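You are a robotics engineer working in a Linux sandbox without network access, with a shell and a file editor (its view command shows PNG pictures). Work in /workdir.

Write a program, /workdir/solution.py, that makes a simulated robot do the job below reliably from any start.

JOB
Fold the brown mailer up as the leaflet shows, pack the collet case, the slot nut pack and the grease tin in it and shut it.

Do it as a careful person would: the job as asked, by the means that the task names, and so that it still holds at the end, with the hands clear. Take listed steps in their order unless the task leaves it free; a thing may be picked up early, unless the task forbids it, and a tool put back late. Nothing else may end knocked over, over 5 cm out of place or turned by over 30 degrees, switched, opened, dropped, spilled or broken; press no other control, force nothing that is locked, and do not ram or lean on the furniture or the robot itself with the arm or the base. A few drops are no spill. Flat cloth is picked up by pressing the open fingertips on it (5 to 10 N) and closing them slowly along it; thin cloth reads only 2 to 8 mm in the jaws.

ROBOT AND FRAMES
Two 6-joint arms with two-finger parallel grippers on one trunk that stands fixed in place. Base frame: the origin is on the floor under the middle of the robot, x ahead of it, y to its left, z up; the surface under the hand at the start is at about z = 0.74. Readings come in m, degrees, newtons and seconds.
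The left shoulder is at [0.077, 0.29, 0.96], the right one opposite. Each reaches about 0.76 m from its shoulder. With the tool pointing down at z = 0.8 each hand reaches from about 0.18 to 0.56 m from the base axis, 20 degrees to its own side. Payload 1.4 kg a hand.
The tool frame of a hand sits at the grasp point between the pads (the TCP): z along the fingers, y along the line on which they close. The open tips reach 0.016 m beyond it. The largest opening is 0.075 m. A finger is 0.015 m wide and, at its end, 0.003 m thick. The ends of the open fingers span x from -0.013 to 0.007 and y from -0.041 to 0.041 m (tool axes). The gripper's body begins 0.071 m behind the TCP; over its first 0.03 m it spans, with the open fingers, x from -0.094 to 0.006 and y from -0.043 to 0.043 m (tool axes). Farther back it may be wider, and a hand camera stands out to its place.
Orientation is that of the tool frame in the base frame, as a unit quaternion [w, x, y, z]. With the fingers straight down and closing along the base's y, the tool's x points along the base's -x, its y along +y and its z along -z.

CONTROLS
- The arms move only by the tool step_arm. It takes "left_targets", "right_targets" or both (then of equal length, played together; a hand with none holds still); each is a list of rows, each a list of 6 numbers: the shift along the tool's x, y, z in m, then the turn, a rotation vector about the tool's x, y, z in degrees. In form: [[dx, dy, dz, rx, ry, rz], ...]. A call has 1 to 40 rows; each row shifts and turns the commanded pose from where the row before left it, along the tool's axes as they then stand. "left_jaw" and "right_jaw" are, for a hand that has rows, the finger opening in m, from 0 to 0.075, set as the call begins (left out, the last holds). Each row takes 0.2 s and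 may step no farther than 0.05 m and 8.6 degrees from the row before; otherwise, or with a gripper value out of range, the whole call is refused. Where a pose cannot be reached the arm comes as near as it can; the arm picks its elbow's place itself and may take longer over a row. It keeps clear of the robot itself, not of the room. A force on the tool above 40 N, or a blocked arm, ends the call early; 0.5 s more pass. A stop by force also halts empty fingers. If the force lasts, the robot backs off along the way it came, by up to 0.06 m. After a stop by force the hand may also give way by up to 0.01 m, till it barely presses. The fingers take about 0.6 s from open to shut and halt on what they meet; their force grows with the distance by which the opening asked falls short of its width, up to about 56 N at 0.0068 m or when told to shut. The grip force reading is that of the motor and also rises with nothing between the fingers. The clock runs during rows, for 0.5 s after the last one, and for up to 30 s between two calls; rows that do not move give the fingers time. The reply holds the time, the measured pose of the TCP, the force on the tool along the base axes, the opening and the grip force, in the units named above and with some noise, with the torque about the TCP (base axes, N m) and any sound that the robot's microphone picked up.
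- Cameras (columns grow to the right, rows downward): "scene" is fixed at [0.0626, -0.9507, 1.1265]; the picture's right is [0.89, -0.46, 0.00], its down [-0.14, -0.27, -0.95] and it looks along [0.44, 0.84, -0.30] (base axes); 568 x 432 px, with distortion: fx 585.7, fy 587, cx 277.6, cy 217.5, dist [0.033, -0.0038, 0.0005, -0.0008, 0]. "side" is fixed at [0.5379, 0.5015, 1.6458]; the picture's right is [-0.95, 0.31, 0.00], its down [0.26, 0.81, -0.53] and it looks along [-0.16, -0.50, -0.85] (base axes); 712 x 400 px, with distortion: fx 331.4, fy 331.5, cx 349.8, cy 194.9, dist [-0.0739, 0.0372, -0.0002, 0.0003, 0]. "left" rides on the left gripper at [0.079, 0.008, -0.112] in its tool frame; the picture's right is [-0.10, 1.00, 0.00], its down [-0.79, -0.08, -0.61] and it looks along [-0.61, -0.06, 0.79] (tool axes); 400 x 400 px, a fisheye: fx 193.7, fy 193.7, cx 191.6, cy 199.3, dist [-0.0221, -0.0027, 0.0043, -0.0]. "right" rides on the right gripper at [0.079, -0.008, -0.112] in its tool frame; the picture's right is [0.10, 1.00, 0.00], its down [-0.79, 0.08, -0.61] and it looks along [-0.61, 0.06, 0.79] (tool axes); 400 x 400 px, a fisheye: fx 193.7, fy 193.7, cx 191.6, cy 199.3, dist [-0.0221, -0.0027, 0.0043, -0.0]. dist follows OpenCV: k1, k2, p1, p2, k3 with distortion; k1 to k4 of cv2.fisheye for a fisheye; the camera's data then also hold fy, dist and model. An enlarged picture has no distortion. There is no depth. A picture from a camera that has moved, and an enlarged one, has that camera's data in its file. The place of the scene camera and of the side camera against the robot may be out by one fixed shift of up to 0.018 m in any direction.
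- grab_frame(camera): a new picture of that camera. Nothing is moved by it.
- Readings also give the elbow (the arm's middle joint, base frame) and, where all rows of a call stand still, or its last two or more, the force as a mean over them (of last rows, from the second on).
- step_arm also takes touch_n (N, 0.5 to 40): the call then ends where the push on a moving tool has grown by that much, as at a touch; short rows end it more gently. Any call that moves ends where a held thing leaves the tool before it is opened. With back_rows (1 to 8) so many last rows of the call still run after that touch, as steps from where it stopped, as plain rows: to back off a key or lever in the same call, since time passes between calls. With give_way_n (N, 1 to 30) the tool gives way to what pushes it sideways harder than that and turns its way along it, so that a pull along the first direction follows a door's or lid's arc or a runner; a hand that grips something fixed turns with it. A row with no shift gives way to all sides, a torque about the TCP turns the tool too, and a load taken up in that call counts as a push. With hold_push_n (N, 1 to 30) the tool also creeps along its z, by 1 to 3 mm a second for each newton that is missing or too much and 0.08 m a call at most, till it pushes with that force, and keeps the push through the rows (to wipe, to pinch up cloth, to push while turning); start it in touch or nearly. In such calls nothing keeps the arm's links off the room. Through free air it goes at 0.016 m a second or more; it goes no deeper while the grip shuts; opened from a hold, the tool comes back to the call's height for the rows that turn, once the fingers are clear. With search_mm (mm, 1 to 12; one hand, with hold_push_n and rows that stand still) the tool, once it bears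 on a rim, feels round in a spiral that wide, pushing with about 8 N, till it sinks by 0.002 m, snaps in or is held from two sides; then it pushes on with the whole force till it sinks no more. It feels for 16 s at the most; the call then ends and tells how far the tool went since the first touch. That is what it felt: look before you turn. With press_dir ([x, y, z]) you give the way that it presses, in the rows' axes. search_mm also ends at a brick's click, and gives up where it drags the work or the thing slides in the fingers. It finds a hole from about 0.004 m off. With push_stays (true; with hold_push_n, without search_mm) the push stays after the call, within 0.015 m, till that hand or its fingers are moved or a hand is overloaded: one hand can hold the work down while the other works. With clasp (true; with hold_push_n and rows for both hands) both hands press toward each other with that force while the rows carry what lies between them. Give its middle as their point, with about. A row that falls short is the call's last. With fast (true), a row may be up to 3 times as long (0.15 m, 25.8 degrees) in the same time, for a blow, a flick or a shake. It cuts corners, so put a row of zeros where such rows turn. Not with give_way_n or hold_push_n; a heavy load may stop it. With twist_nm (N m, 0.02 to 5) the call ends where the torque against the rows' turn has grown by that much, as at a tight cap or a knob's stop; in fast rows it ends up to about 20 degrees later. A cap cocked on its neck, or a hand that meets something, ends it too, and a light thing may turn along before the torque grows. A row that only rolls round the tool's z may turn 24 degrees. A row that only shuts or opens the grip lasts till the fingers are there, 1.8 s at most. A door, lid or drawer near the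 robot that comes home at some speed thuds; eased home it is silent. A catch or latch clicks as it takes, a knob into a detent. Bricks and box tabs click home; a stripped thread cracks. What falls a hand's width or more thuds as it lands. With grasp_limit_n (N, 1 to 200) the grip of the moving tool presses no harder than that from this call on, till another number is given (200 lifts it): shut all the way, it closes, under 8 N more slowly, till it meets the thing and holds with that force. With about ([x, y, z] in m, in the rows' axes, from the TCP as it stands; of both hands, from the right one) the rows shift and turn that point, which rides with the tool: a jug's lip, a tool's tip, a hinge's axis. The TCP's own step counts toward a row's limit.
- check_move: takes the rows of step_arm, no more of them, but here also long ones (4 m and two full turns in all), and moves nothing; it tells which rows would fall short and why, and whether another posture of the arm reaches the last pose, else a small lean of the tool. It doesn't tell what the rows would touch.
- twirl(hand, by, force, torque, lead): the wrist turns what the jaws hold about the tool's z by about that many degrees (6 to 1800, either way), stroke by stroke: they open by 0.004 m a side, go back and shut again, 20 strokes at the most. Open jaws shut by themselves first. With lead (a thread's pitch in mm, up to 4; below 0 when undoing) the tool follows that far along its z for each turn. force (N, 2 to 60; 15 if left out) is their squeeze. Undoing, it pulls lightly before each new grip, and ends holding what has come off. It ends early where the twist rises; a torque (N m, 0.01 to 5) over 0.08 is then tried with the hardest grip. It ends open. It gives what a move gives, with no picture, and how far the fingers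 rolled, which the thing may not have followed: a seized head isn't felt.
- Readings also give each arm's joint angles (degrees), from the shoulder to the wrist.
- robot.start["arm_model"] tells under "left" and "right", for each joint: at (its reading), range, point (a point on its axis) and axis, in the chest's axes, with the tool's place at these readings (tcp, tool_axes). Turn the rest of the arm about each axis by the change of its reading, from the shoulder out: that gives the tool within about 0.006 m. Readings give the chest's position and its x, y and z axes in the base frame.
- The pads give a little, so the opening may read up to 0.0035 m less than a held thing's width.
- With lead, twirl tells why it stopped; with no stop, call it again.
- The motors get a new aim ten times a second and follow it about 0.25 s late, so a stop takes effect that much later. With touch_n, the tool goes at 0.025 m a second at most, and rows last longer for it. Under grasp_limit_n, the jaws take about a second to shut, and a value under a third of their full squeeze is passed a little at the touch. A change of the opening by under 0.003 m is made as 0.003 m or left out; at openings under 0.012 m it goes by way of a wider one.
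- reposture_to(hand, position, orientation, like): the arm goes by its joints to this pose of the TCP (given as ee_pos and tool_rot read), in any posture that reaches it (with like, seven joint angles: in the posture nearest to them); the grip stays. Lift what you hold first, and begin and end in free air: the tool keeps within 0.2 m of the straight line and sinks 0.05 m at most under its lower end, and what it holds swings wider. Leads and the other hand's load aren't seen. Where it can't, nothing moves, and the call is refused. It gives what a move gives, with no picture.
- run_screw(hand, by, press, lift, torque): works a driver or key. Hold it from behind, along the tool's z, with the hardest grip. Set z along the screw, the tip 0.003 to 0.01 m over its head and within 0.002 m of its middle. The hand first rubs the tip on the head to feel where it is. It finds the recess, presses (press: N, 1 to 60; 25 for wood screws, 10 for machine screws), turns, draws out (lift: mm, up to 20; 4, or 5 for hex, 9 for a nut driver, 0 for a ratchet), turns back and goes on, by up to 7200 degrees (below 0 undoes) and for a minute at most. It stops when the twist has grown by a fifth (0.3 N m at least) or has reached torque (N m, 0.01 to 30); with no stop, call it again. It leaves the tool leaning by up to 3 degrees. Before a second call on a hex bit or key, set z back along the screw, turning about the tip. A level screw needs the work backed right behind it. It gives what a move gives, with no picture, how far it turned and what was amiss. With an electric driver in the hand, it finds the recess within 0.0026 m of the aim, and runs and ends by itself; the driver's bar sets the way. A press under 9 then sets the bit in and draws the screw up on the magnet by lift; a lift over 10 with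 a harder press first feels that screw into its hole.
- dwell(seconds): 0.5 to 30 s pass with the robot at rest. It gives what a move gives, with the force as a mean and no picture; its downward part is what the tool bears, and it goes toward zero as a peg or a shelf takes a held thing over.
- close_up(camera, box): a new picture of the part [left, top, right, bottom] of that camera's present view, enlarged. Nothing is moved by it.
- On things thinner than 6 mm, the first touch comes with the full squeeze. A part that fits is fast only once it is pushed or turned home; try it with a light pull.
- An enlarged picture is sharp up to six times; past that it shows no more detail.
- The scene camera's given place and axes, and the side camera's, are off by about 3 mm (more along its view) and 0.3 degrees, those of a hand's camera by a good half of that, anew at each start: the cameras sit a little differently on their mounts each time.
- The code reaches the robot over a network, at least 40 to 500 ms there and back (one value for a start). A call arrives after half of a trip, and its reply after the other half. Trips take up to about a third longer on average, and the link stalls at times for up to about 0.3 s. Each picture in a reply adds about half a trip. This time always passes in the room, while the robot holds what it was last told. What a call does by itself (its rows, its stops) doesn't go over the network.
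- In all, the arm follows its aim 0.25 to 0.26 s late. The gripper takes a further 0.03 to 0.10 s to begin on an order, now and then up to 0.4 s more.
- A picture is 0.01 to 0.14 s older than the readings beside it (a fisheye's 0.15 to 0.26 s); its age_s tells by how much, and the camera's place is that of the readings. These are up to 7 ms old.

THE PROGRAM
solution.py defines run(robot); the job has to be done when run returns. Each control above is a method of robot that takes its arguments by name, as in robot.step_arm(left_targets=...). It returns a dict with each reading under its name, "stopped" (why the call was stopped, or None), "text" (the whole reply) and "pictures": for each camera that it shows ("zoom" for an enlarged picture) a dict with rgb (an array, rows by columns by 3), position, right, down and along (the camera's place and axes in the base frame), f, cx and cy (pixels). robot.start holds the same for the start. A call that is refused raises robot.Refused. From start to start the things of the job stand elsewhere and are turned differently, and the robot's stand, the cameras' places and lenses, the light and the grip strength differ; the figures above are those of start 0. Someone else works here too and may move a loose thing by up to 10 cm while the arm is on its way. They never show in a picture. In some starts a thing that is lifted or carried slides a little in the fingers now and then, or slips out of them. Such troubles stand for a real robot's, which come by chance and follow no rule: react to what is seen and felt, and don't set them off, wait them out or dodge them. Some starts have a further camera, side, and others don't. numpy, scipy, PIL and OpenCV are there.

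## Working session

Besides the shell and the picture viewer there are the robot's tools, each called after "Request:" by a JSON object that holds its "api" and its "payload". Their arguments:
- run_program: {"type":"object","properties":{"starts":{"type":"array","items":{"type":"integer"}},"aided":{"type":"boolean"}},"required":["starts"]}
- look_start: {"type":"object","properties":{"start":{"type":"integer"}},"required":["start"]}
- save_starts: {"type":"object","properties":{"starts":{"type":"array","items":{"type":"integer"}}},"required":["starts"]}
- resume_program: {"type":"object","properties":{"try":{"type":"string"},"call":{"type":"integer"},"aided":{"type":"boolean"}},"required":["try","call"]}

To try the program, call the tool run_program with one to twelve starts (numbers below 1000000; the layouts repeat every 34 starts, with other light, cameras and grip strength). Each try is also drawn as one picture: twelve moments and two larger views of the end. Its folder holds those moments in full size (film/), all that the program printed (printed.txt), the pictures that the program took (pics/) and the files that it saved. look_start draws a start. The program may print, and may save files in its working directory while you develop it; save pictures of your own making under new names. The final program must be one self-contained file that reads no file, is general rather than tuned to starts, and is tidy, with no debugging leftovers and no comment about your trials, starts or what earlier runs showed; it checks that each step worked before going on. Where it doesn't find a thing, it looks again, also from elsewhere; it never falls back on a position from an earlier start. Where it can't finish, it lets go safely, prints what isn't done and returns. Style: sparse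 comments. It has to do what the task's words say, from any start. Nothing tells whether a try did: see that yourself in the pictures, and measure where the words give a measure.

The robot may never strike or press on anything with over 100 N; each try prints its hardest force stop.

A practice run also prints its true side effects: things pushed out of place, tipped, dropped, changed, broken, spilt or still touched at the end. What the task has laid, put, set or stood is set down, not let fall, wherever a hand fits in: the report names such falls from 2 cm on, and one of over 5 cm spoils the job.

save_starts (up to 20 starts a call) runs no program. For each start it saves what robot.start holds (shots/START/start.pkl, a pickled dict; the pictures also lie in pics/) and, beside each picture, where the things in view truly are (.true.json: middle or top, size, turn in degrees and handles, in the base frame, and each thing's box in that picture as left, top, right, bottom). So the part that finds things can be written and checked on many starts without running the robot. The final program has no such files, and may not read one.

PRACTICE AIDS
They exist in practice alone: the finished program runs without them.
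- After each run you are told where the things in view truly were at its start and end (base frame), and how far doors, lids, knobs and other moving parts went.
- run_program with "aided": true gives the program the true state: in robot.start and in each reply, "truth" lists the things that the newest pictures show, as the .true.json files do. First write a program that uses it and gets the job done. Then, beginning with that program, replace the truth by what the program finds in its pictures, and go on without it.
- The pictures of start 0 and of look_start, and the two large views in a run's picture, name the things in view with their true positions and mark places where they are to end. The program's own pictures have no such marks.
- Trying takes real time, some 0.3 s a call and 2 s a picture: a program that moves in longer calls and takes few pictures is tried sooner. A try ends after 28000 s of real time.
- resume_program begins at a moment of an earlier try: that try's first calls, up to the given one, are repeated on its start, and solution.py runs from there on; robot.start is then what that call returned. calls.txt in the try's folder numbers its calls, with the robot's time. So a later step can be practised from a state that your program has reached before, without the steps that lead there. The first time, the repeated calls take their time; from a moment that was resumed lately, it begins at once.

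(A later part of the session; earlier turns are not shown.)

```bash
cd /workdir && cat src/a_geom.py src/b_model.py
```

```text
"""Fold the roll-end mailer, pack the three things in it and shut it.

Lengths are in mm and angles in degrees; world z is 0 on the table top.
"""
import re
from contextlib import suppress

import cv2
import numpy as np
from scipy.ndimage import map_coordinates
from scipy.optimize import least_squares
from scipy.spatial.transform import Rotation

A = np.array
TABLE = A([0, 0, 740.])
UP = A([0, 0, 1.])


class Trouble(Exception):
    """A move or a step has gone wrong."""


# ---------------------------------------------------------------- geometry
def sin(a):
    return np.sin(np.radians(a))


def cos(a):
    return np.cos(np.radians(a))


def unit(v):
    return A(v, float) / np.linalg.norm(v)


def wrap(a):
    return (a + 180) % 360 - 180


def rot(v):
    return cv2.Rodrigues(np.radians(A(v, float)))[0]


def rotvec(R):
    return np.degrees(Rotation.from_matrix(R).as_rotvec())


def Rx(a):
    return rot([a, 0, 0])


def Ry(a):
    return rot([0, a, 0])


def Rz(a):
    return rot([0, 0, a])


def aim(z, x):
    """Tool orientation with the fingers along z and the camera toward x."""
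    z = unit(z)
    x = unit(x - z * np.dot(x, z))
    return np.c_[x, np.cross(z, x), z]


# ---------------------------------------------------------------- arm kinematics
LEFT, RIGHT = 1, -1
DOWN = np.diag([-1., 1, -1])
FLANGE = A([[0, 0, 1.], [0, 1, 0], [-1, 0, 0]])
WRIST = A([44, 0, 166.5])
LOW = A([-148, -88, 2, -88, 2, -118.])
HIGH = A([173, 118, 175, 88, 178, 118.])
STIFFNESS = A([80, 80, 80, 10, 10, 10.]) * 1000 * np.pi / 180


def forward(side, q):
    """Tool place and orientation, and a point and the axis of each joint."""
    p = A([60, 300 * side, 220.])
    points, axes = [p], [-side * UP]
    R = Rz(-side * q[0])
    for link, bend in (((20, 0, 0), q[1]), ((0, 0, 264), q[2] - 90), ((245, 0, 60), q[3])):
        p = p + R @ link
        points.append(p)
        axes.append(R[:, 1])
        R = R @ Ry(bend)
    p = p + R[:, 0] * 74
    axes.append(side * R[:, 2])
    R = R @ Rz(side * (q[4] - 90))
    axes.append(-side * R[:, 0])
    R = R @ Rx(-side * q[5]) @ FLANGE
    return p + R @ WRIST, R, A(points + [p, p]), A(axes)


def inverse(side, p, R):
    """Joint angles for a tool pose; out of reach, the third is below its range."""
    w = p - R @ WRIST - [60, 300 * side, 220]
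    turn = np.degrees(np.arctan2(w[1], w[0]))
    M = Rz(-turn) @ R @ FLANGE.T
    pitch = np.arctan2(-M[2, 0], M[0, 0])
    r, z = np.hypot(w[0], w[1]) - 20 - 74 * np.cos(pitch), w[2] + 74 * np.sin(pitch)
    upper, lower = 264, np.hypot(245, 60)
    c = (r * r + z * z - upper ** 2 - lower ** 2) / (2 * upper * lower)
    elbow = np.arccos(np.clip(c, -1, 1))
    q2 = np.arctan2(r, z) - np.arctan2(lower * np.sin(elbow), upper + lower * np.cos(elbow))
    q3 = elbow + np.arctan2(60, 245)
    q = np.degrees([0, q2, q3, pitch - q2 - q3 + np.pi / 2, np.pi / 2 + side * np.arcsin(np.clip(M[1, 0], -1, 1)),
                    -side * np.arctan2(-M[1, 2], M[1, 1])])
    q[0] = -side * turn
    if c > 1:
        q[2] = -100 * (c - 1)
    return q


def leeway(q):
    """Degrees left to the nearest joint limit or to the stretched arm."""
    return min((q - LOW).min(), (HIGH - q).min(), q[2] - 24)


def hull(side, q, jaw):
    """Centres and radii of spheres that cover the fingers, the gripper, its camera and the wrist."""
    p, R, points, axes = forward(side, q)
    half = A([(0, jaw / 2, 10, 8), (-18, jaw / 2 + 4, -8, 10), (-45, jaw / 2 + 5, -26, 12), (-82, 34, -62, 22), (-10, 32, -70, 18)])
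    hand = np.vstack([half, half * (1, -1, 1, 1), (81, 8 * side, -122, 26), (-44, 0, -125, 36)])
    wrist = points[4], points[4] + side * axes[4] * 80, points[3], (2 * points[3] + points[2]) / 3
    return np.vstack([p + hand[:, :3] @ R.T, wrist]), np.r_[hand[:, 3], 42, 38, 48, 36]


def lean(toward, tilt, camera):
    """Fingers down, the wrist tilted toward one compass angle and the camera turned toward another."""
    return rot(tilt * A([-sin(toward), cos(toward), 0])) @ Rz(camera + 180) @ DOWN


def askew(outward, tilt, camera, dip):
    """Jaws along a compass direction and tilted that way, then dipped toward the camera."""
    return rot(dip * A([-sin(camera), cos(camera), 0])) @ lean(outward, tilt, camera)


def fingertip(R, way, jaw):
    """Lower corner of the pad of that finger which lies toward `way`."""
    return A([6, np.sign(R[:, 1] @ way) * jaw / 2, 16])


# ---------------------------------------------------------------- the mailer
# Its frame: u along the length, v toward the lid, z up. L is the end with u < 0.
def _mirror(outline):
    return [(-u, v) for u, v in outline[::-1]]


def _both(outline):
    return outline + _mirror(outline)


def _panels():
    ear = [(90, 57), (136.5, 57), (140, 60.5), (140, 88.5), (115.5, 102.6), (90, 105)]
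    wing = [(82, 108.5), (95, 111), (104, 118), (114, 131), (125.8, 154), (125.8, 189), (82, 204.5)]
    panels = {
        'base': (None, (0, 0), (0, 1), _both([(93.2, -54), (93.2, 54)])),
        'front': ('base', (0, -54), (0, -1), _both([(90, -106.6), (90, -54)])),
        'back': ('base', (0, 54), (0, 1), _both([(90, 54), (90, 107.1)])),
        'lid': ('back', (0, 107.1), (0, 1), _both([(82, 107.1), (82, 211.7)])),
        'tuck': ('lid', (0, 211.7), (0, 1), _both([(77.3, 211.7), (77.3, 240), (74, 248), (68, 254.5), (56, 257.3)]))}
    for end, s in (('L', -1), ('R', 1)):
        for name, parent, crease, outline in (
                ('front ear', 'front', 90, [(u, -v) for u, v in ear[::-1]]),
                ('back ear', 'back', 90, ear),
                ('wing', 'lid', 82, wing),
                ('outer', 'base', 93.2, [(93.2, -55.3), (146.3, -55.3), (146.3, 55.3), (93.2, 55.3)]),
                ('top', 'outer' + end, 146.3, [(146.3, -52), (153.1, -51.6), (153.1, 51.6), (146.3, 52)]),
                ('inner', 'top' + end, 153.1, [(153.1, -51.6), (204.2, -48.3), (204.2, 48.3), (153.1, 51.6)])):
            panels[name + end] = parent, (crease * s, 0), (s, 0), outline if s > 0 else _mirror(outline)
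    return panels


# name: parent, point on the crease, way from the crease to the free edge, outline
PANELS = _panels()
NAMES = list(PANELS)
CREASES = NAMES[1:]
HALF = 1.5


def panel_frames(angles):
    """Rotation and shift that take each panel's flat (u, v, 0) into the mailer's frame."""
    frames = {'base': (np.eye(3), UP * HALF)}
    for name in CREASES:
        parent, (u, v), (du, dv), _ = PANELS[name]
        R, t = frames[parent]
        turn, p = rot(A([dv, -du, 0]) * angles.get(name, 0.)), A([u, v, 0.])
        frames[name] = R @ turn, t + R @ (p - turn @ p)
    return frames
```

```bash
cd /workdir && cat src/c_robot.py
```

```text
# ---------------------------------------------------------------- the arms
BACKLASH = A([.16, .04, 0, .03, .08, .03])
SAG = A([0, .04, .085, .34, .3, 0]) * 9.8e-3
BENCH = A([380, 0, 0.])
TIP = A([0, 0, 16.])
NO_FORCE = np.zeros(3)


def true_pose(side, q, way, fix):
    """Where the tool is at joint readings q; fix holds the offsets of the joints and of the base."""
    p, R, points, axes = forward(side, q)
    weight = np.zeros(6)
    for centre, kg, last in (((points[1] + points[2]) / 2, 1.5, 2), ((points[2] + points[3]) / 2, 1., 3),
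                             (points[4], .8, 4), (p - R @ [30, 0, 90], .6, 6)):
        lever = centre - points[:last]
        weight[:last] += kg * (axes[:last, 1] * lever[:, 0] - axes[:last, 0] * lever[:, 1])
    p, R = forward(side, q + fix[:6] + SAG * weight - BACKLASH * way)[:2]
    tilt = rot(fix[9:12])
    return BENCH + tilt @ (p - BENCH) + fix[6:9], tilt @ R


class Arm:
    """One arm: its calibration, its joint friction and the pose last commanded."""

    def __init__(self, name, side, reading):
        self.name, self.side = name, side
        self.fix = np.zeros(18)
        self.lag = {1: A([.22, .55, .55, .3, .55, .43]), -1: A([.22, 1.05, .3, .65, .38, .5])}
        self.way = np.zeros(6)
        self.read(reading)
        (p, R), picture = self.shown, reading['pictures'][name]
        self.mount = R.T @ (A(picture['position']) * 1000 - TABLE - p), R.T @ np.c_[picture['right'], picture['down'], picture['along']]
        self.jaw, self.adrift = self.width, False
        self.reset()

    def read(self, reading):
        w, x, y, z = reading[self.name + '_tool_rot']
        self.shown = A(reading[self.name + '_ee_pos']) * 1000 - TABLE, Rotation.from_quat([x, y, z, w]).as_matrix()
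        self.q = inverse(self.side, *self.shown)
        self.width = reading[self.name + '_width'] * 1000
        self.force = A(reading.get(self.name + '_mean force', reading[self.name + '_wrist_force']))

    def reset(self):
        self.sent, self.goal, self.trim = self.shown, self.q, np.zeros(6)
        self.push = NO_FORCE

    def pose(self, q=None):
        return true_pose(self.side, self.q if q is None else q, self.way, self.fix)

    def point(self, at=TIP):
        p, R = self.pose()
        return p + R @ at

    def solve(self, p, R):
        """Joint readings at which the tool truly has this pose."""
        pa, Ra = p, R
        for _ in range(3):
            q = inverse(self.side, pa, Ra)
            pt, Rt = self.pose(q)
            pa, Ra = pa + p - pt, R @ Rt.T @ Ra
        return inverse(self.side, pa, Ra)

    def row(self, q, at=TIP, push=NO_FORCE):
        """Command that brings the joints to q against their friction, while the tool point pushes."""
        step = q - self.goal
        turned = (abs(step) > .06) & (np.sign(step) != self.way)
        self.way = np.where(turned, np.sign(step), self.way)
        self.trim = np.where(turned, 0, self.trim)
        self.goal, self.push = q, push
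        p, R, points, axes = forward(self.side, q)
        load = np.cross(axes, p + R @ at - points) @ push / STIFFNESS
        lead = np.where(self.way > 0, self.lag[1], self.lag[-1]) * self.way
        return forward(self.side, np.clip(q + load + lead + self.trim, LOW - 1, HIGH + 1))[:2]

    def learn_lag(self):
        """After a move through free air, see how far each joint trails its command."""
        behind = (inverse(self.side, *self.sent) - self.q) * self.way
        for way, lag in self.lag.items():
            lag += np.where(self.way == way, np.clip(behind - lag, -.6, .6) * .25, 0)


class Pose:
    """The tool point `at` (tool axes) at `place` with orientation R, pushing with `push` newtons."""

    def __init__(self, place, R, at=TIP, push=NO_FORCE):
        self.place, self.R, self.at, self.push = A(place, float), R, A(at, float), A(push, float)

    def tool(self):
        return self.place - self.R @ self.at, self.R


class Rig:
    """Both arms, moved along true world poses."""

    def __init__(self, robot):
        self.robot = robot
        self.left, self.right = Arm('left', LEFT, robot.start), Arm('right', RIGHT, robot.start)
        self.arms = self.left, self.right
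        self.reading = robot.start
        self.clicks = 0

    def call(self, control, **arguments):
        reply = getattr(self.robot, control)(**arguments)
        if 'left_ee_pos' in reply:
            self.reading = reply
            self.clicks += sum(line.count('click') for line in reply['text'].split('\n') if 'heard' in line)
            for arm in self.arms:
                arm.read(reply)
        return reply

    def send(self, poses, jaws=None, **options):
        """Play lists of commanded poses, one list for each arm."""
        poses = {arm: list(seq) for arm, seq in poses.items()}
        count = max(map(len, poses.values()))
        rows, path = {arm: [] for arm in poses}, {arm: [arm.sent] for arm in poses}
        for i in range(count):
            steps = {arm: (path[arm][-1], seq[min(i, len(seq) - 1)]) for arm, seq in poses.items()}
            n = max(1 + int(max(np.linalg.norm(p - p0) / 48, np.linalg.norm(rotvec(R0.T @ R)) / 8.3))
                    for (p0, R0), (p, R) in steps.values())
            for arm, ((p0, R0), (p, R)) in steps.items():
                turn = rotvec(R0.T @ R) / n
                for k in range(1, n + 1):
                    rows[arm].append(np.r_[path[arm][-1][1].T @ (p - p0) / n / 1000, turn].tolist())
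                    path[arm].append((p0 + (p - p0) * k / n, R0 @ rot(turn * k)))
        for arm, jaw in (jaws or {}).items():
            arm.jaw = float(np.clip(jaw, 0, 75))
            options[arm.name + '_jaw'] = arm.jaw / 1000
        for first in range(0, max(map(len, rows.values())), 40):
            targets = {arm.name + '_targets': seq[first:first + 40] for arm, seq in rows.items()}
            reply = self.call('step_arm', **targets, **options)
            short = re.search(r'out of reach.*?row (\d+)', reply['text'])
            if reply['stopped'] or short:
                for arm in poses:
                    arm.reset()
                    arm.adrift = True
                    if not reply['stopped']:
                        arm.sent = path[arm][first + int(short[1]) - 1]
                raise Trouble(reply['stopped'] or 'a pose is out of reach')
        for arm in poses:
            arm.sent = path[arm][-1]
        for arm in poses:
            if np.linalg.norm(arm.pose(arm.goal)[0] - arm.pose()[0]) > 25 + 6 * np.linalg.norm(arm.push):
                arm.adrift = True
                raise Trouble(f'the {arm.name} hand is not where it was sent')

    def lines(self, paths, speed=100, jaws=None, rest=1, **options):
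        """Straight lines through each arm's waypoints, in step, at `speed` mm a second."""
        rows = {arm: [] for arm in paths}
        last = {arm: (*arm.pose(arm.goal), arm.push) for arm in paths}
        for goals in zip(*paths.values()):
            legs, n = {}, 1
            for arm, goal in zip(paths, goals):
                p0, R0, push0 = last[arm]
                start, turn = p0 + R0 @ goal.at, rotvec(R0.T @ goal.R)
                legs[arm], last[arm] = (goal, start, R0, turn, push0), (*goal.tool(), goal.push)
                n = max(n, 1 + int(max(np.linalg.norm(goal.place - start) / (speed * .2),
                                       np.linalg.norm(turn) / min(6, 2 + speed / 25),
                                       np.linalg.norm(goal.push - push0) / (.8 + .25 * np.linalg.norm(push0)))))
            for arm, (goal, start, R0, turn, push0) in legs.items():
                for s in np.arange(1, n + 1) / n:
                    R = R0 @ rot(turn * s)
                    q = arm.solve(start + (goal.place - start) * s - R @ goal.at, R)
                    if min((q - LOW).min(), (HIGH - q).min()) < -4:
                        raise Trouble(f'the {arm.name} arm cannot reach')
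                    rows[arm].append(arm.row(q, goal.at, push0 + (goal.push - push0) * s))
        self.send({arm: seq + seq[-1:] * rest for arm, seq in rows.items()}, jaws, **options)

    def move(self, arm, *waypoints, jaw=None, **options):
        self.lines({arm: waypoints}, jaws=None if jaw is None else {arm: jaw}, **options)

    def swing(self, goals, jaws=None, rest=1):
        """Joint-wise move through free air to one pose for each arm."""
        poses = {}
        for arm, goal in goals.items():
            self.resync(arm)
            q0, (p, R) = arm.goal, goal.tool()
            q1 = arm.solve(p, R)
            n = 1 + int(max(abs(q1 - q0).max() / 7, np.linalg.norm(p - arm.pose(q0)[0]) / 35))
            rows = [arm.row(q0 + (q1 - q0) * s) for s in np.arange(1, n + 1) / n]
            poses[arm] = rows + rows[-1:] * rest
        self.send(poses, jaws)

    def resync(self, arm):
        """After a stop the robot's command is only roughly known: set it outright, in free air."""
        if arm.adrift:
            p, R = arm.shown
            x, y, z, w = Rotation.from_matrix(R).as_quat()
            try:
                reply = self.call('reposture_to', hand=arm.name, position=((p + TABLE + UP * 8) / 1000).tolist(),
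                                  orientation=[w, x, y, z], like=np.insert(arm.q, 2, 0).tolist())
            except self.robot.Refused:
                return
            arm.reset()
            if not reply['stopped']:
                arm.sent, arm.adrift = (p + UP * 8, R), False

    def settle(self, arm, within=1.):
        """Take out what joint friction has left of the error, in free air."""
        for _ in range(3):
            goal = arm.goal
            error = goal - arm.q
            if np.linalg.norm(arm.pose(goal)[0] - arm.pose()[0]) < within or abs(error).max() > 3:
                return
            short = np.sign(error) == arm.way
            arm.trim = arm.trim + np.where(short, error, 0)
            arm.goal = np.where(short | (abs(error) < .12), goal, arm.q)
            self.send({arm: [arm.row(goal)] * 2})

    def grip(self, arm, jaw, rows=4, **options):
        self.send({arm: [arm.sent] * rows}, {arm: jaw}, **options)

    def wait(self, seconds):
        self.call('dwell', seconds=seconds)
```

```bash
cd /workdir && cat src/d_vision.py
```

```text
# ---------------------------------------------------------------- seeing
def climb(score, x, steps, halvings=4):
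    """Pattern search for the highest score."""
    x = A(x, float)
    best = score(x)
    for moves in np.diag(A(steps, float))[np.flatnonzero(steps)] * .5 ** np.arange(halvings)[:, None, None]:
        for _ in range(8):
            before = best
            for move in (*moves, *-moves):
                value = score(x + move)
                if value > best:
                    x, best = x + move, value
            if best == before:
                break
    return x, best


def trace(outline, spacing):
    """Points along a closed outline, each with its outward normal."""
    points = []
    for a, b in zip(A(outline, float), np.roll(outline, -1, 0)):
        n = 1 + int(np.linalg.norm(b - a) / spacing)
        points += [(*(a + (b - a) * k / n), *unit((b - a)[::-1] * (1, -1)), k > 0) for k in range(n)]
    return A(points)


class View:
    """A hand camera's picture: its true pose, and its pixels sorted by colour."""

    def __init__(self, arm, picture):
        self.arm, self.q, self.way, self.lens = arm, arm.q, arm.way, picture
        self.eye, self.axes = self.pose(arm.fix)
        rgb = picture['rgb'].astype('f4')
        self.warmth = rgb[..., 0] - rgb[..., 1]
        r, g, b = np.log(cv2.GaussianBlur(rgb, (0, 0), .7) + 8).transpose(2, 0, 1)
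        red, blue, light = r - g, b - g, g - 4.5
        mat = (red < -.36) & (blue < -.03) & (g > 3.6)
        if mat.sum() > 2000:
            red, blue, light = red - np.median(red[mat]) - .52, blue - np.median(blue[mat]) - .23, g - np.median(g[mat])
        self.mat = (red < -.33) & (blue < -.05) & (light > -1.1)
        self.green = (red < -.13) & (blue < -.07) & (light > -1.1)
        self.card = (red > .05) & (red < .42) & (blue < -.13) & (light > -.9)
        self.colours = {'red': (red > .5) & (light > -1.3), 'blue': (blue > .13) & (red < -.1),
                        'white': (abs(red) < .13) & (abs(blue + .03) < .12) & (light > .22)}
        self.mailer = self.card.astype('f4') - self.green

    def pose(self, fix):
        p, R = true_pose(self.arm.side, self.q, self.way, fix)
        return p + R @ (self.arm.mount[0] + fix[12:15]), R @ rot(fix[15:]) @ self.arm.mount[1]

    def pixels(self, points, nudge=np.zeros(6)):
        """Columns and rows at which world points appear, with the camera shifted and turned by `nudge`."""
        p = (points - self.eye - nudge[:3]) @ (rot(nudge[3:]) @ self.axes)
        r = np.hypot(p[..., 0], p[..., 1]) + 1e-9
        t, k = np.minimum(np.arctan2(r, p[..., 2]), 1.3), self.lens['dist']
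        scale = t * np.polyval([*k[::-1], 1], t * t) / r
        return p[..., :2] * scale[..., None] * (self.lens['f'], self.lens['fy']) + (self.lens['cx'], self.lens['cy'])

    def sample(self, image, pixels):
        return map_coordinates(image.astype('f4'), (pixels[..., 1], pixels[..., 0]), order=1)

    def stencil(self, polygons):
        mask = np.zeros(self.card.shape, 'u1')
        for polygon in polygons:
            cv2.fillPoly(mask, [(polygon * 16).astype('i4')], 1, shift=4)
        return mask

    def overlap(self, image, polygons):
        return image[self.stencil(polygons) > 0].sum()


RIMS = [trace(PANELS[name][3], 7) for name in NAMES]
OWNER = np.repeat(np.arange(len(NAMES)), [len(rim) for rim in RIMS])
CUTS = np.cumsum([len(rim) for rim in RIMS])[:-1]
RIM = np.vstack(RIMS)
# Corners, the thumb notch and the tabs give no clean edge.
CLEAN = (RIM[:, 4] > 0) & ~((abs(RIM[:, 0]) < 14) & (RIM[:, 1] < -100)) & ~((abs(RIM[:, 0]) > 203) & (abs(abs(RIM[:, 1]) - 27.5) < 14))
FACES = A([np.c_[RIM[:, :2] - RIM[:, 2:4] * inset, np.full(len(RIM), z)] for inset, z in ((0, HALF), (0, -HALF), (3, 0))])


def rims(state):
    """Points round every panel (both faces, and a little inside) for x, y, yaw and the crease angles."""
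    turns, shifts = map(A, zip(*panel_frames(dict(zip(CREASES, state[3:]))).values()))
    return (np.einsum('nij,knj->kni', turns[OWNER], FACES) + shifts[OWNER]) @ Rz(state[2]).T + (*state[:2], 0)


def panels(pixels):
    return np.split(pixels[0], CUTS) + np.split(pixels[1], CUTS)


def find_edges(view, pixels, reach):
    """Rim points on the silhouette, their normals, and how far out along these the card meets green."""
    along = np.roll(pixels[0], -1, 0) - pixels[0]
    normal = along[:, ::-1] * (1, -1) / (np.linalg.norm(along, axis=1)[:, None] + 1e-9)
    depth = (pixels * normal).sum(2)
    normal *= np.where(depth[0] + depth[1] > 2 * depth[2], 1, -1)[:, None]
    face = (pixels[:2] * normal).sum(2).argmax(0)
    point = pixels[face, np.arange(len(face))]
    stencil = view.stencil(panels(pixels))
    index = np.flatnonzero(CLEAN & (view.sample(stencil, point + 2.5 * normal) + view.sample(stencil, point + 5 * normal) < .1))
    offsets = np.arange(-reach - 2.5, reach + 2.6, .5)
    line = point[index, None] + normal[index, None] * offsets[:, None]
    warmth, card, green = (view.sample(image, line) for image in (view.warmth, view.card, view.green))
    drop = (warmth[:, 3:-7] - warmth[:, 7:-3]) * (card[:, :-10] > .5) * (green[:, 10:] > .5)
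    row, at = np.arange(len(index)), drop[:, 1:-1].argmax(1) + 1
    before, peak, after = (drop[row, at + k] for k in (-1, 0, 1))
    found = peak > 7
    offset = offsets[5 + at] + .25 * np.clip((before - after) / np.minimum(before - 2 * peak + after, -1e-6), -1, 1)
    return (face[index[found]], index[found]), normal[index[found]], offset[found]


def fit_edges(views, draw, x, prior, spread, reaches=(8, 5, 3, 2, 2)):
    """Bend the parameters x, of which draw() gives the rim pixels in each view, to the edges seen."""
    x, free = A(x, float), np.flatnonzero(spread)
    stiff = 1 / A(spread, float)[free] ** 2
    for reach in reaches:
        pixels, moved = draw(x), [draw(x + step) for step in np.eye(len(x))[free] * .1]
        slopes, offsets = [], []
        for k, view in enumerate(views):
            pick, normal, offset = find_edges(view, pixels[k], reach)
            slopes.append(A([((m[k][pick] - pixels[k][pick]) * normal).sum(1) / .1 for m in moved]).T)
            offsets.append(offset)
        J, offset, step = np.vstack(slopes), np.concatenate(offsets), np.zeros(len(free))
        for _ in range(8):
            weight = (4 / reach) ** 2 / (1 + ((offset - J @ step) / (reach / 5)) ** 2)
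            information = (J.T * weight) @ J + np.diag(stiff)
            step = np.linalg.solve(information, (J.T * weight) @ offset + stiff * (prior - x)[free])
        x[free] += step
    return x, information, int((abs(offset - J @ step) < .7).sum())


def misfit(views, pixels):
    """Share of the drawn mailer that shows green."""
    drawn = [view.stencil(panels(p)) > 0 for view, p in zip(views, pixels)]
    green, card = (sum(image[mask].sum() for image, mask in zip(images, drawn))
                   for images in ([v.green for v in views], [v.card for v in views]))
    return green / (green + card + 1)


def fit_mailer(views, guess, spread, before):
    """The mailer's state that best explains the views, and the share of it that they contradict."""
    def draw(state):
        points = rims(state)
        return [view.pixels(points) for view in views]

    def score(state):
        fit = sum(view.overlap(view.mailer, panels(pixels)) for view, pixels in zip(views, draw(state)))
        return fit - 8 * (((state - guess) / np.maximum(spread, 1)) ** 2).sum()

    steps = np.where(spread >= 4, spread, 0)
    state = climb(score, guess, steps * (np.arange(len(guess)) < 3), 2)[0]
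    # A crease that was worked may have stayed as it was, or got only part of the way.
    guess = guess.copy()
    for k in np.flatnonzero((abs(guess - before) > 25) & (steps > 0)):
        angles, scores = np.linspace(guess[k], before[k], 5), []
        for angle in angles:
            guess[k] = state[k] = angle
            scores.append(score(state) - 100 * bool(scores))
        guess[k] = state[k] = angles[np.argmax(scores)]
    state = fit_edges(views, draw, climb(score, state, steps, 3)[0], guess, spread)[0]
    return state, misfit(views, draw(state))


def fit_camera(view, points):
    """Shift and turn that bring a view into line with the flat mailer, and their information matrix."""
    def draw(nudge):
        return [view.pixels(points, nudge)]

    nudge = climb(lambda x: view.overlap(view.mailer, panels(draw(x)[0])), np.zeros(6), (0, 0, 12, 3, 3, 3), 3)[0]
    nudge, information, count = fit_edges([view], draw, nudge, np.zeros(6), (25, 25, 25, 6, 6, 6), (14, 10, 6, 4, 3, 2, 2))
    return nudge, information, count > 50 and misfit([view], draw(nudge)) < .06


def calibrate(views, state):
    """Find each arm's offsets, and the flat mailer's place, from views of it; returns the views that agree."""
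    points, sights, arms = rims(state), [], list(dict.fromkeys(view.arm for view in views))
    for view in views:
        nudge, information, good = fit_camera(view, points)
        if good:
            scatter = np.linalg.inv(information) + np.diag([.5] * 3 + [.08] * 3) ** 2
            sights.append((view, view.eye + nudge[:3], rot(nudge[3:]) @ view.axes, np.linalg.inv(np.linalg.cholesky(scatter))))
    spread = np.r_[[60, 60, 15], np.tile([1.5] * 5 + [3, 4, 4, 8] + [1] * 3 + [2] * 3 + [.25] * 3, len(arms))]
    middle = A([*state[:2], 0])

    def errors(x):
        fixes, turn, out = dict(zip(arms, x[3:].reshape(-1, 18))), Rz(x[2]), []
        for view, eye, axes, weight in sights:
            p, R = view.pose(fixes[view.arm])
            error = weight @ np.r_[turn.T @ (p - middle - (*x[:2], 0)) + middle - eye, rotvec(turn.T @ R @ axes.T)]
            out.append(error / (1 + error @ error / 30) ** .25)
        return np.concatenate([*out, x / spread])

    fit = least_squares(errors, np.r_[np.zeros(3), np.concatenate([arm.fix for arm in arms])], x_scale=spread, max_nfev=20)
    for arm, fix in zip(arms, fit.x[3:].reshape(-1, 18)):
        arm.fix = fix
    for view in views:
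        view.eye, view.axes = view.pose(view.arm.fix)
    state[:3] += fit.x[:3]
    return [sight[0] for sight, error in zip(sights, fit.fun[:6 * len(sights)].reshape(-1, 6)) if error @ error < 40]


CELL = 5
GRID = np.stack(np.meshgrid(np.arange(0, 950., CELL), np.arange(-950, 750., CELL), [0.], indexing='ij'), -1)[:, :, 0]


def cells(points):
    return np.rint((points - GRID[0, 0])[..., :2] / CELL).astype('i4')


def plan_view(views, images, height=0):
    """The sum of one image of each view, as seen from above at that height."""
    return sum(view.sample(image, view.pixels(GRID + UP * height)) for view, image in zip(views, images))


def find_flat_mailer(views):
    seen = np.pad(plan_view(views, [view.card * 1. - view.mat for view in views]), 55).astype('f4')
    best = -np.inf, None
    for yaw in range(0, 360, 6):
        state = np.r_[0, 0, yaw, np.zeros(len(CREASES))]
        shape = np.zeros((111, 111), 'f4')
        for outline in np.split(rims(state)[0], CUTS):
            cv2.fillPoly(shape, [(outline[:, 1::-1] / CELL + 55.5).astype('i4')], 1)
        shape -= .5 * (cv2.dilate(shape, np.ones((9, 9))) - shape)
        match = cv2.matchTemplate(seen, shape, cv2.TM_CCORR)
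        if match.max() > best[0]:
            state[:2] = GRID.reshape(-1, 3)[match.argmax(), :2]
            best = match.max(), state
    return best[1]


class Bench:
    """The table's edges, the wall behind it, and the leaflet that leans back on its stand."""
    SHEET = A([[0, 0, 0], [0, -420, 0], [193, -420, 265], [193, 0, 265.]])
    BORDER = np.linspace(SHEET, np.roll(SHEET, -1, 0), 8, endpoint=False, axis=1).reshape(-1, 3)

    def __init__(self, views):
        mat = plan_view(views, [view.mat for view in views]) > .3 + .1 * len(views)
        x, y, _ = GRID[cv2.morphologyEx(mat.astype('u1'), cv2.MORPH_OPEN, np.ones((5, 5))) > 0].T
        if len(x) < 2000:
            raise Trouble('the table is not in sight')
        self.near, self.wall = np.percentile(x, (.3, 99.7))
        self.right, self.left = np.percentile(y, (.1, 99.8))
        paper = [view.colours['white'] + .4 * view.card - view.green for view in views]

        def score(place):
            border = self.BORDER @ Rz(place[2]).T + (*place[:2], 0)
            return sum(view.overlap(image, [view.pixels(border)]) for view, image in zip(views, paper))

        first = max(((self.wall - depth, y, 0) for depth in (280, 220) for y in range(-450, 100, 60)), key=score)
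        place = climb(score, first, (24, 24, 8))[0]
        self.corner, self.axes = A([*place[:2], 0]), Rz(place[2])

    def off_leaflet(self, points):
        depth, along, z = np.moveaxis((points - self.corner) @ self.axes, -1, 0)
        outside = A([(.73 * z - depth) * .81, abs(along + 210) - 210, z - 270])
        return np.linalg.norm(np.maximum(outside, 0), axis=0) + np.minimum(outside.max(0), 0)

    def room(self, points):
        """Distance of each point from the leaflet and the wall."""
        return np.minimum(self.off_leaflet(points), self.wall - points[..., 0])

    def on_table(self, points, margin=0):
        x, y = points[..., 0], points[..., 1]
        return (x > self.near + margin) & (x < self.wall - margin) & (y < self.left - margin) & (y > self.right + margin)


class Thing:
    """One of the things to pack: its looks, where it lies, and its berth in the mailer."""

    def __init__(self, name, colour, size, berth, tilt):
        self.name, self.colour, self.size, self.berth, self.tilt = name, colour, A(size, float), berth, tilt
        self.round = size[0] == size[1]
        self.radius = size[0] / 2 if self.round else np.hypot(*size[:2]) / 2
        self.place, self.yaw = None, 0.
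        outline = [(cos(a), sin(a)) for a in range(0, 360, 20)] if self.round else [(1, 1), (-1, 1), (-1, -1), (1, -1)]
        self.corners = A([(x / 2, y / 2, z) for z in (1, .66 * self.round) for x, y in outline]) * self.size

    def points(self):
        top = self.corners[:len(self.corners) // 2]
        return np.linspace(top, np.roll(top, 1, 0), 1 if self.round else 6).reshape(-1, 3) * (1, 1, .7) @ Rz(self.yaw).T + self.place

    def outline(self, view, x, y, yaw):
        return cv2.convexHull(view.pixels(self.corners @ Rz(yaw).T + (x, y, 0)).astype('f4'))[:, 0]

    def search(self, views, allowed):
        """Roughly where its colour shows as a patch of its own size, if anywhere."""
        def share(image, width):
            return cv2.blur(image, (width // CELL, width // CELL))

        def seen(images):
            return plan_view(views, images, self.size[2])

        bright = seen([view.green | view.card | np.any(list(view.colours.values()), 0) for view in views]) + .3
        own, blue = (seen([view.colours[colour] for view in views]) / bright for colour in (self.colour, 'blue'))
        score = share(own, 45) - share(own, 105) - (self.colour != 'blue') * 3 * share(blue, 55)
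        score[~allowed] = 0
        self.place = GRID.reshape(-1, 3)[score.argmax()] if score.max() > .07 else None

    def refine(self, views):
        """Fit its outline; False if it is not where it was thought to be."""
        images = [np.any(list(view.colours.values()), 0) + 1. * view.colours[self.colour] - 2 * (view.mat | view.card) for view in views]

        def score(x):
            return sum(view.overlap(image, [self.outline(view, *x)]) for view, image in zip(views, images))

        turns = (0,) if self.round else (0, 45, 90, 135)
        x, best = max((climb(score, (*self.place[:2], self.yaw + turn), (8, 8, 0 if self.round else 16), 5) for turn in turns), key=lambda fit: fit[1])
        masks = [view.stencil([self.outline(view, *x)]) > 0 for view in views]
        own, other = (sum(image[mask].sum() for image, mask in zip(images, masks))
                      for images in ([v.colours[self.colour] for v in views], [v.mat | v.card for v in views]))
        if own < 20 or own < 1.5 * other:
            return False
        self.place, self.yaw = A([*x[:2], 0]), x[2]
        return True
```

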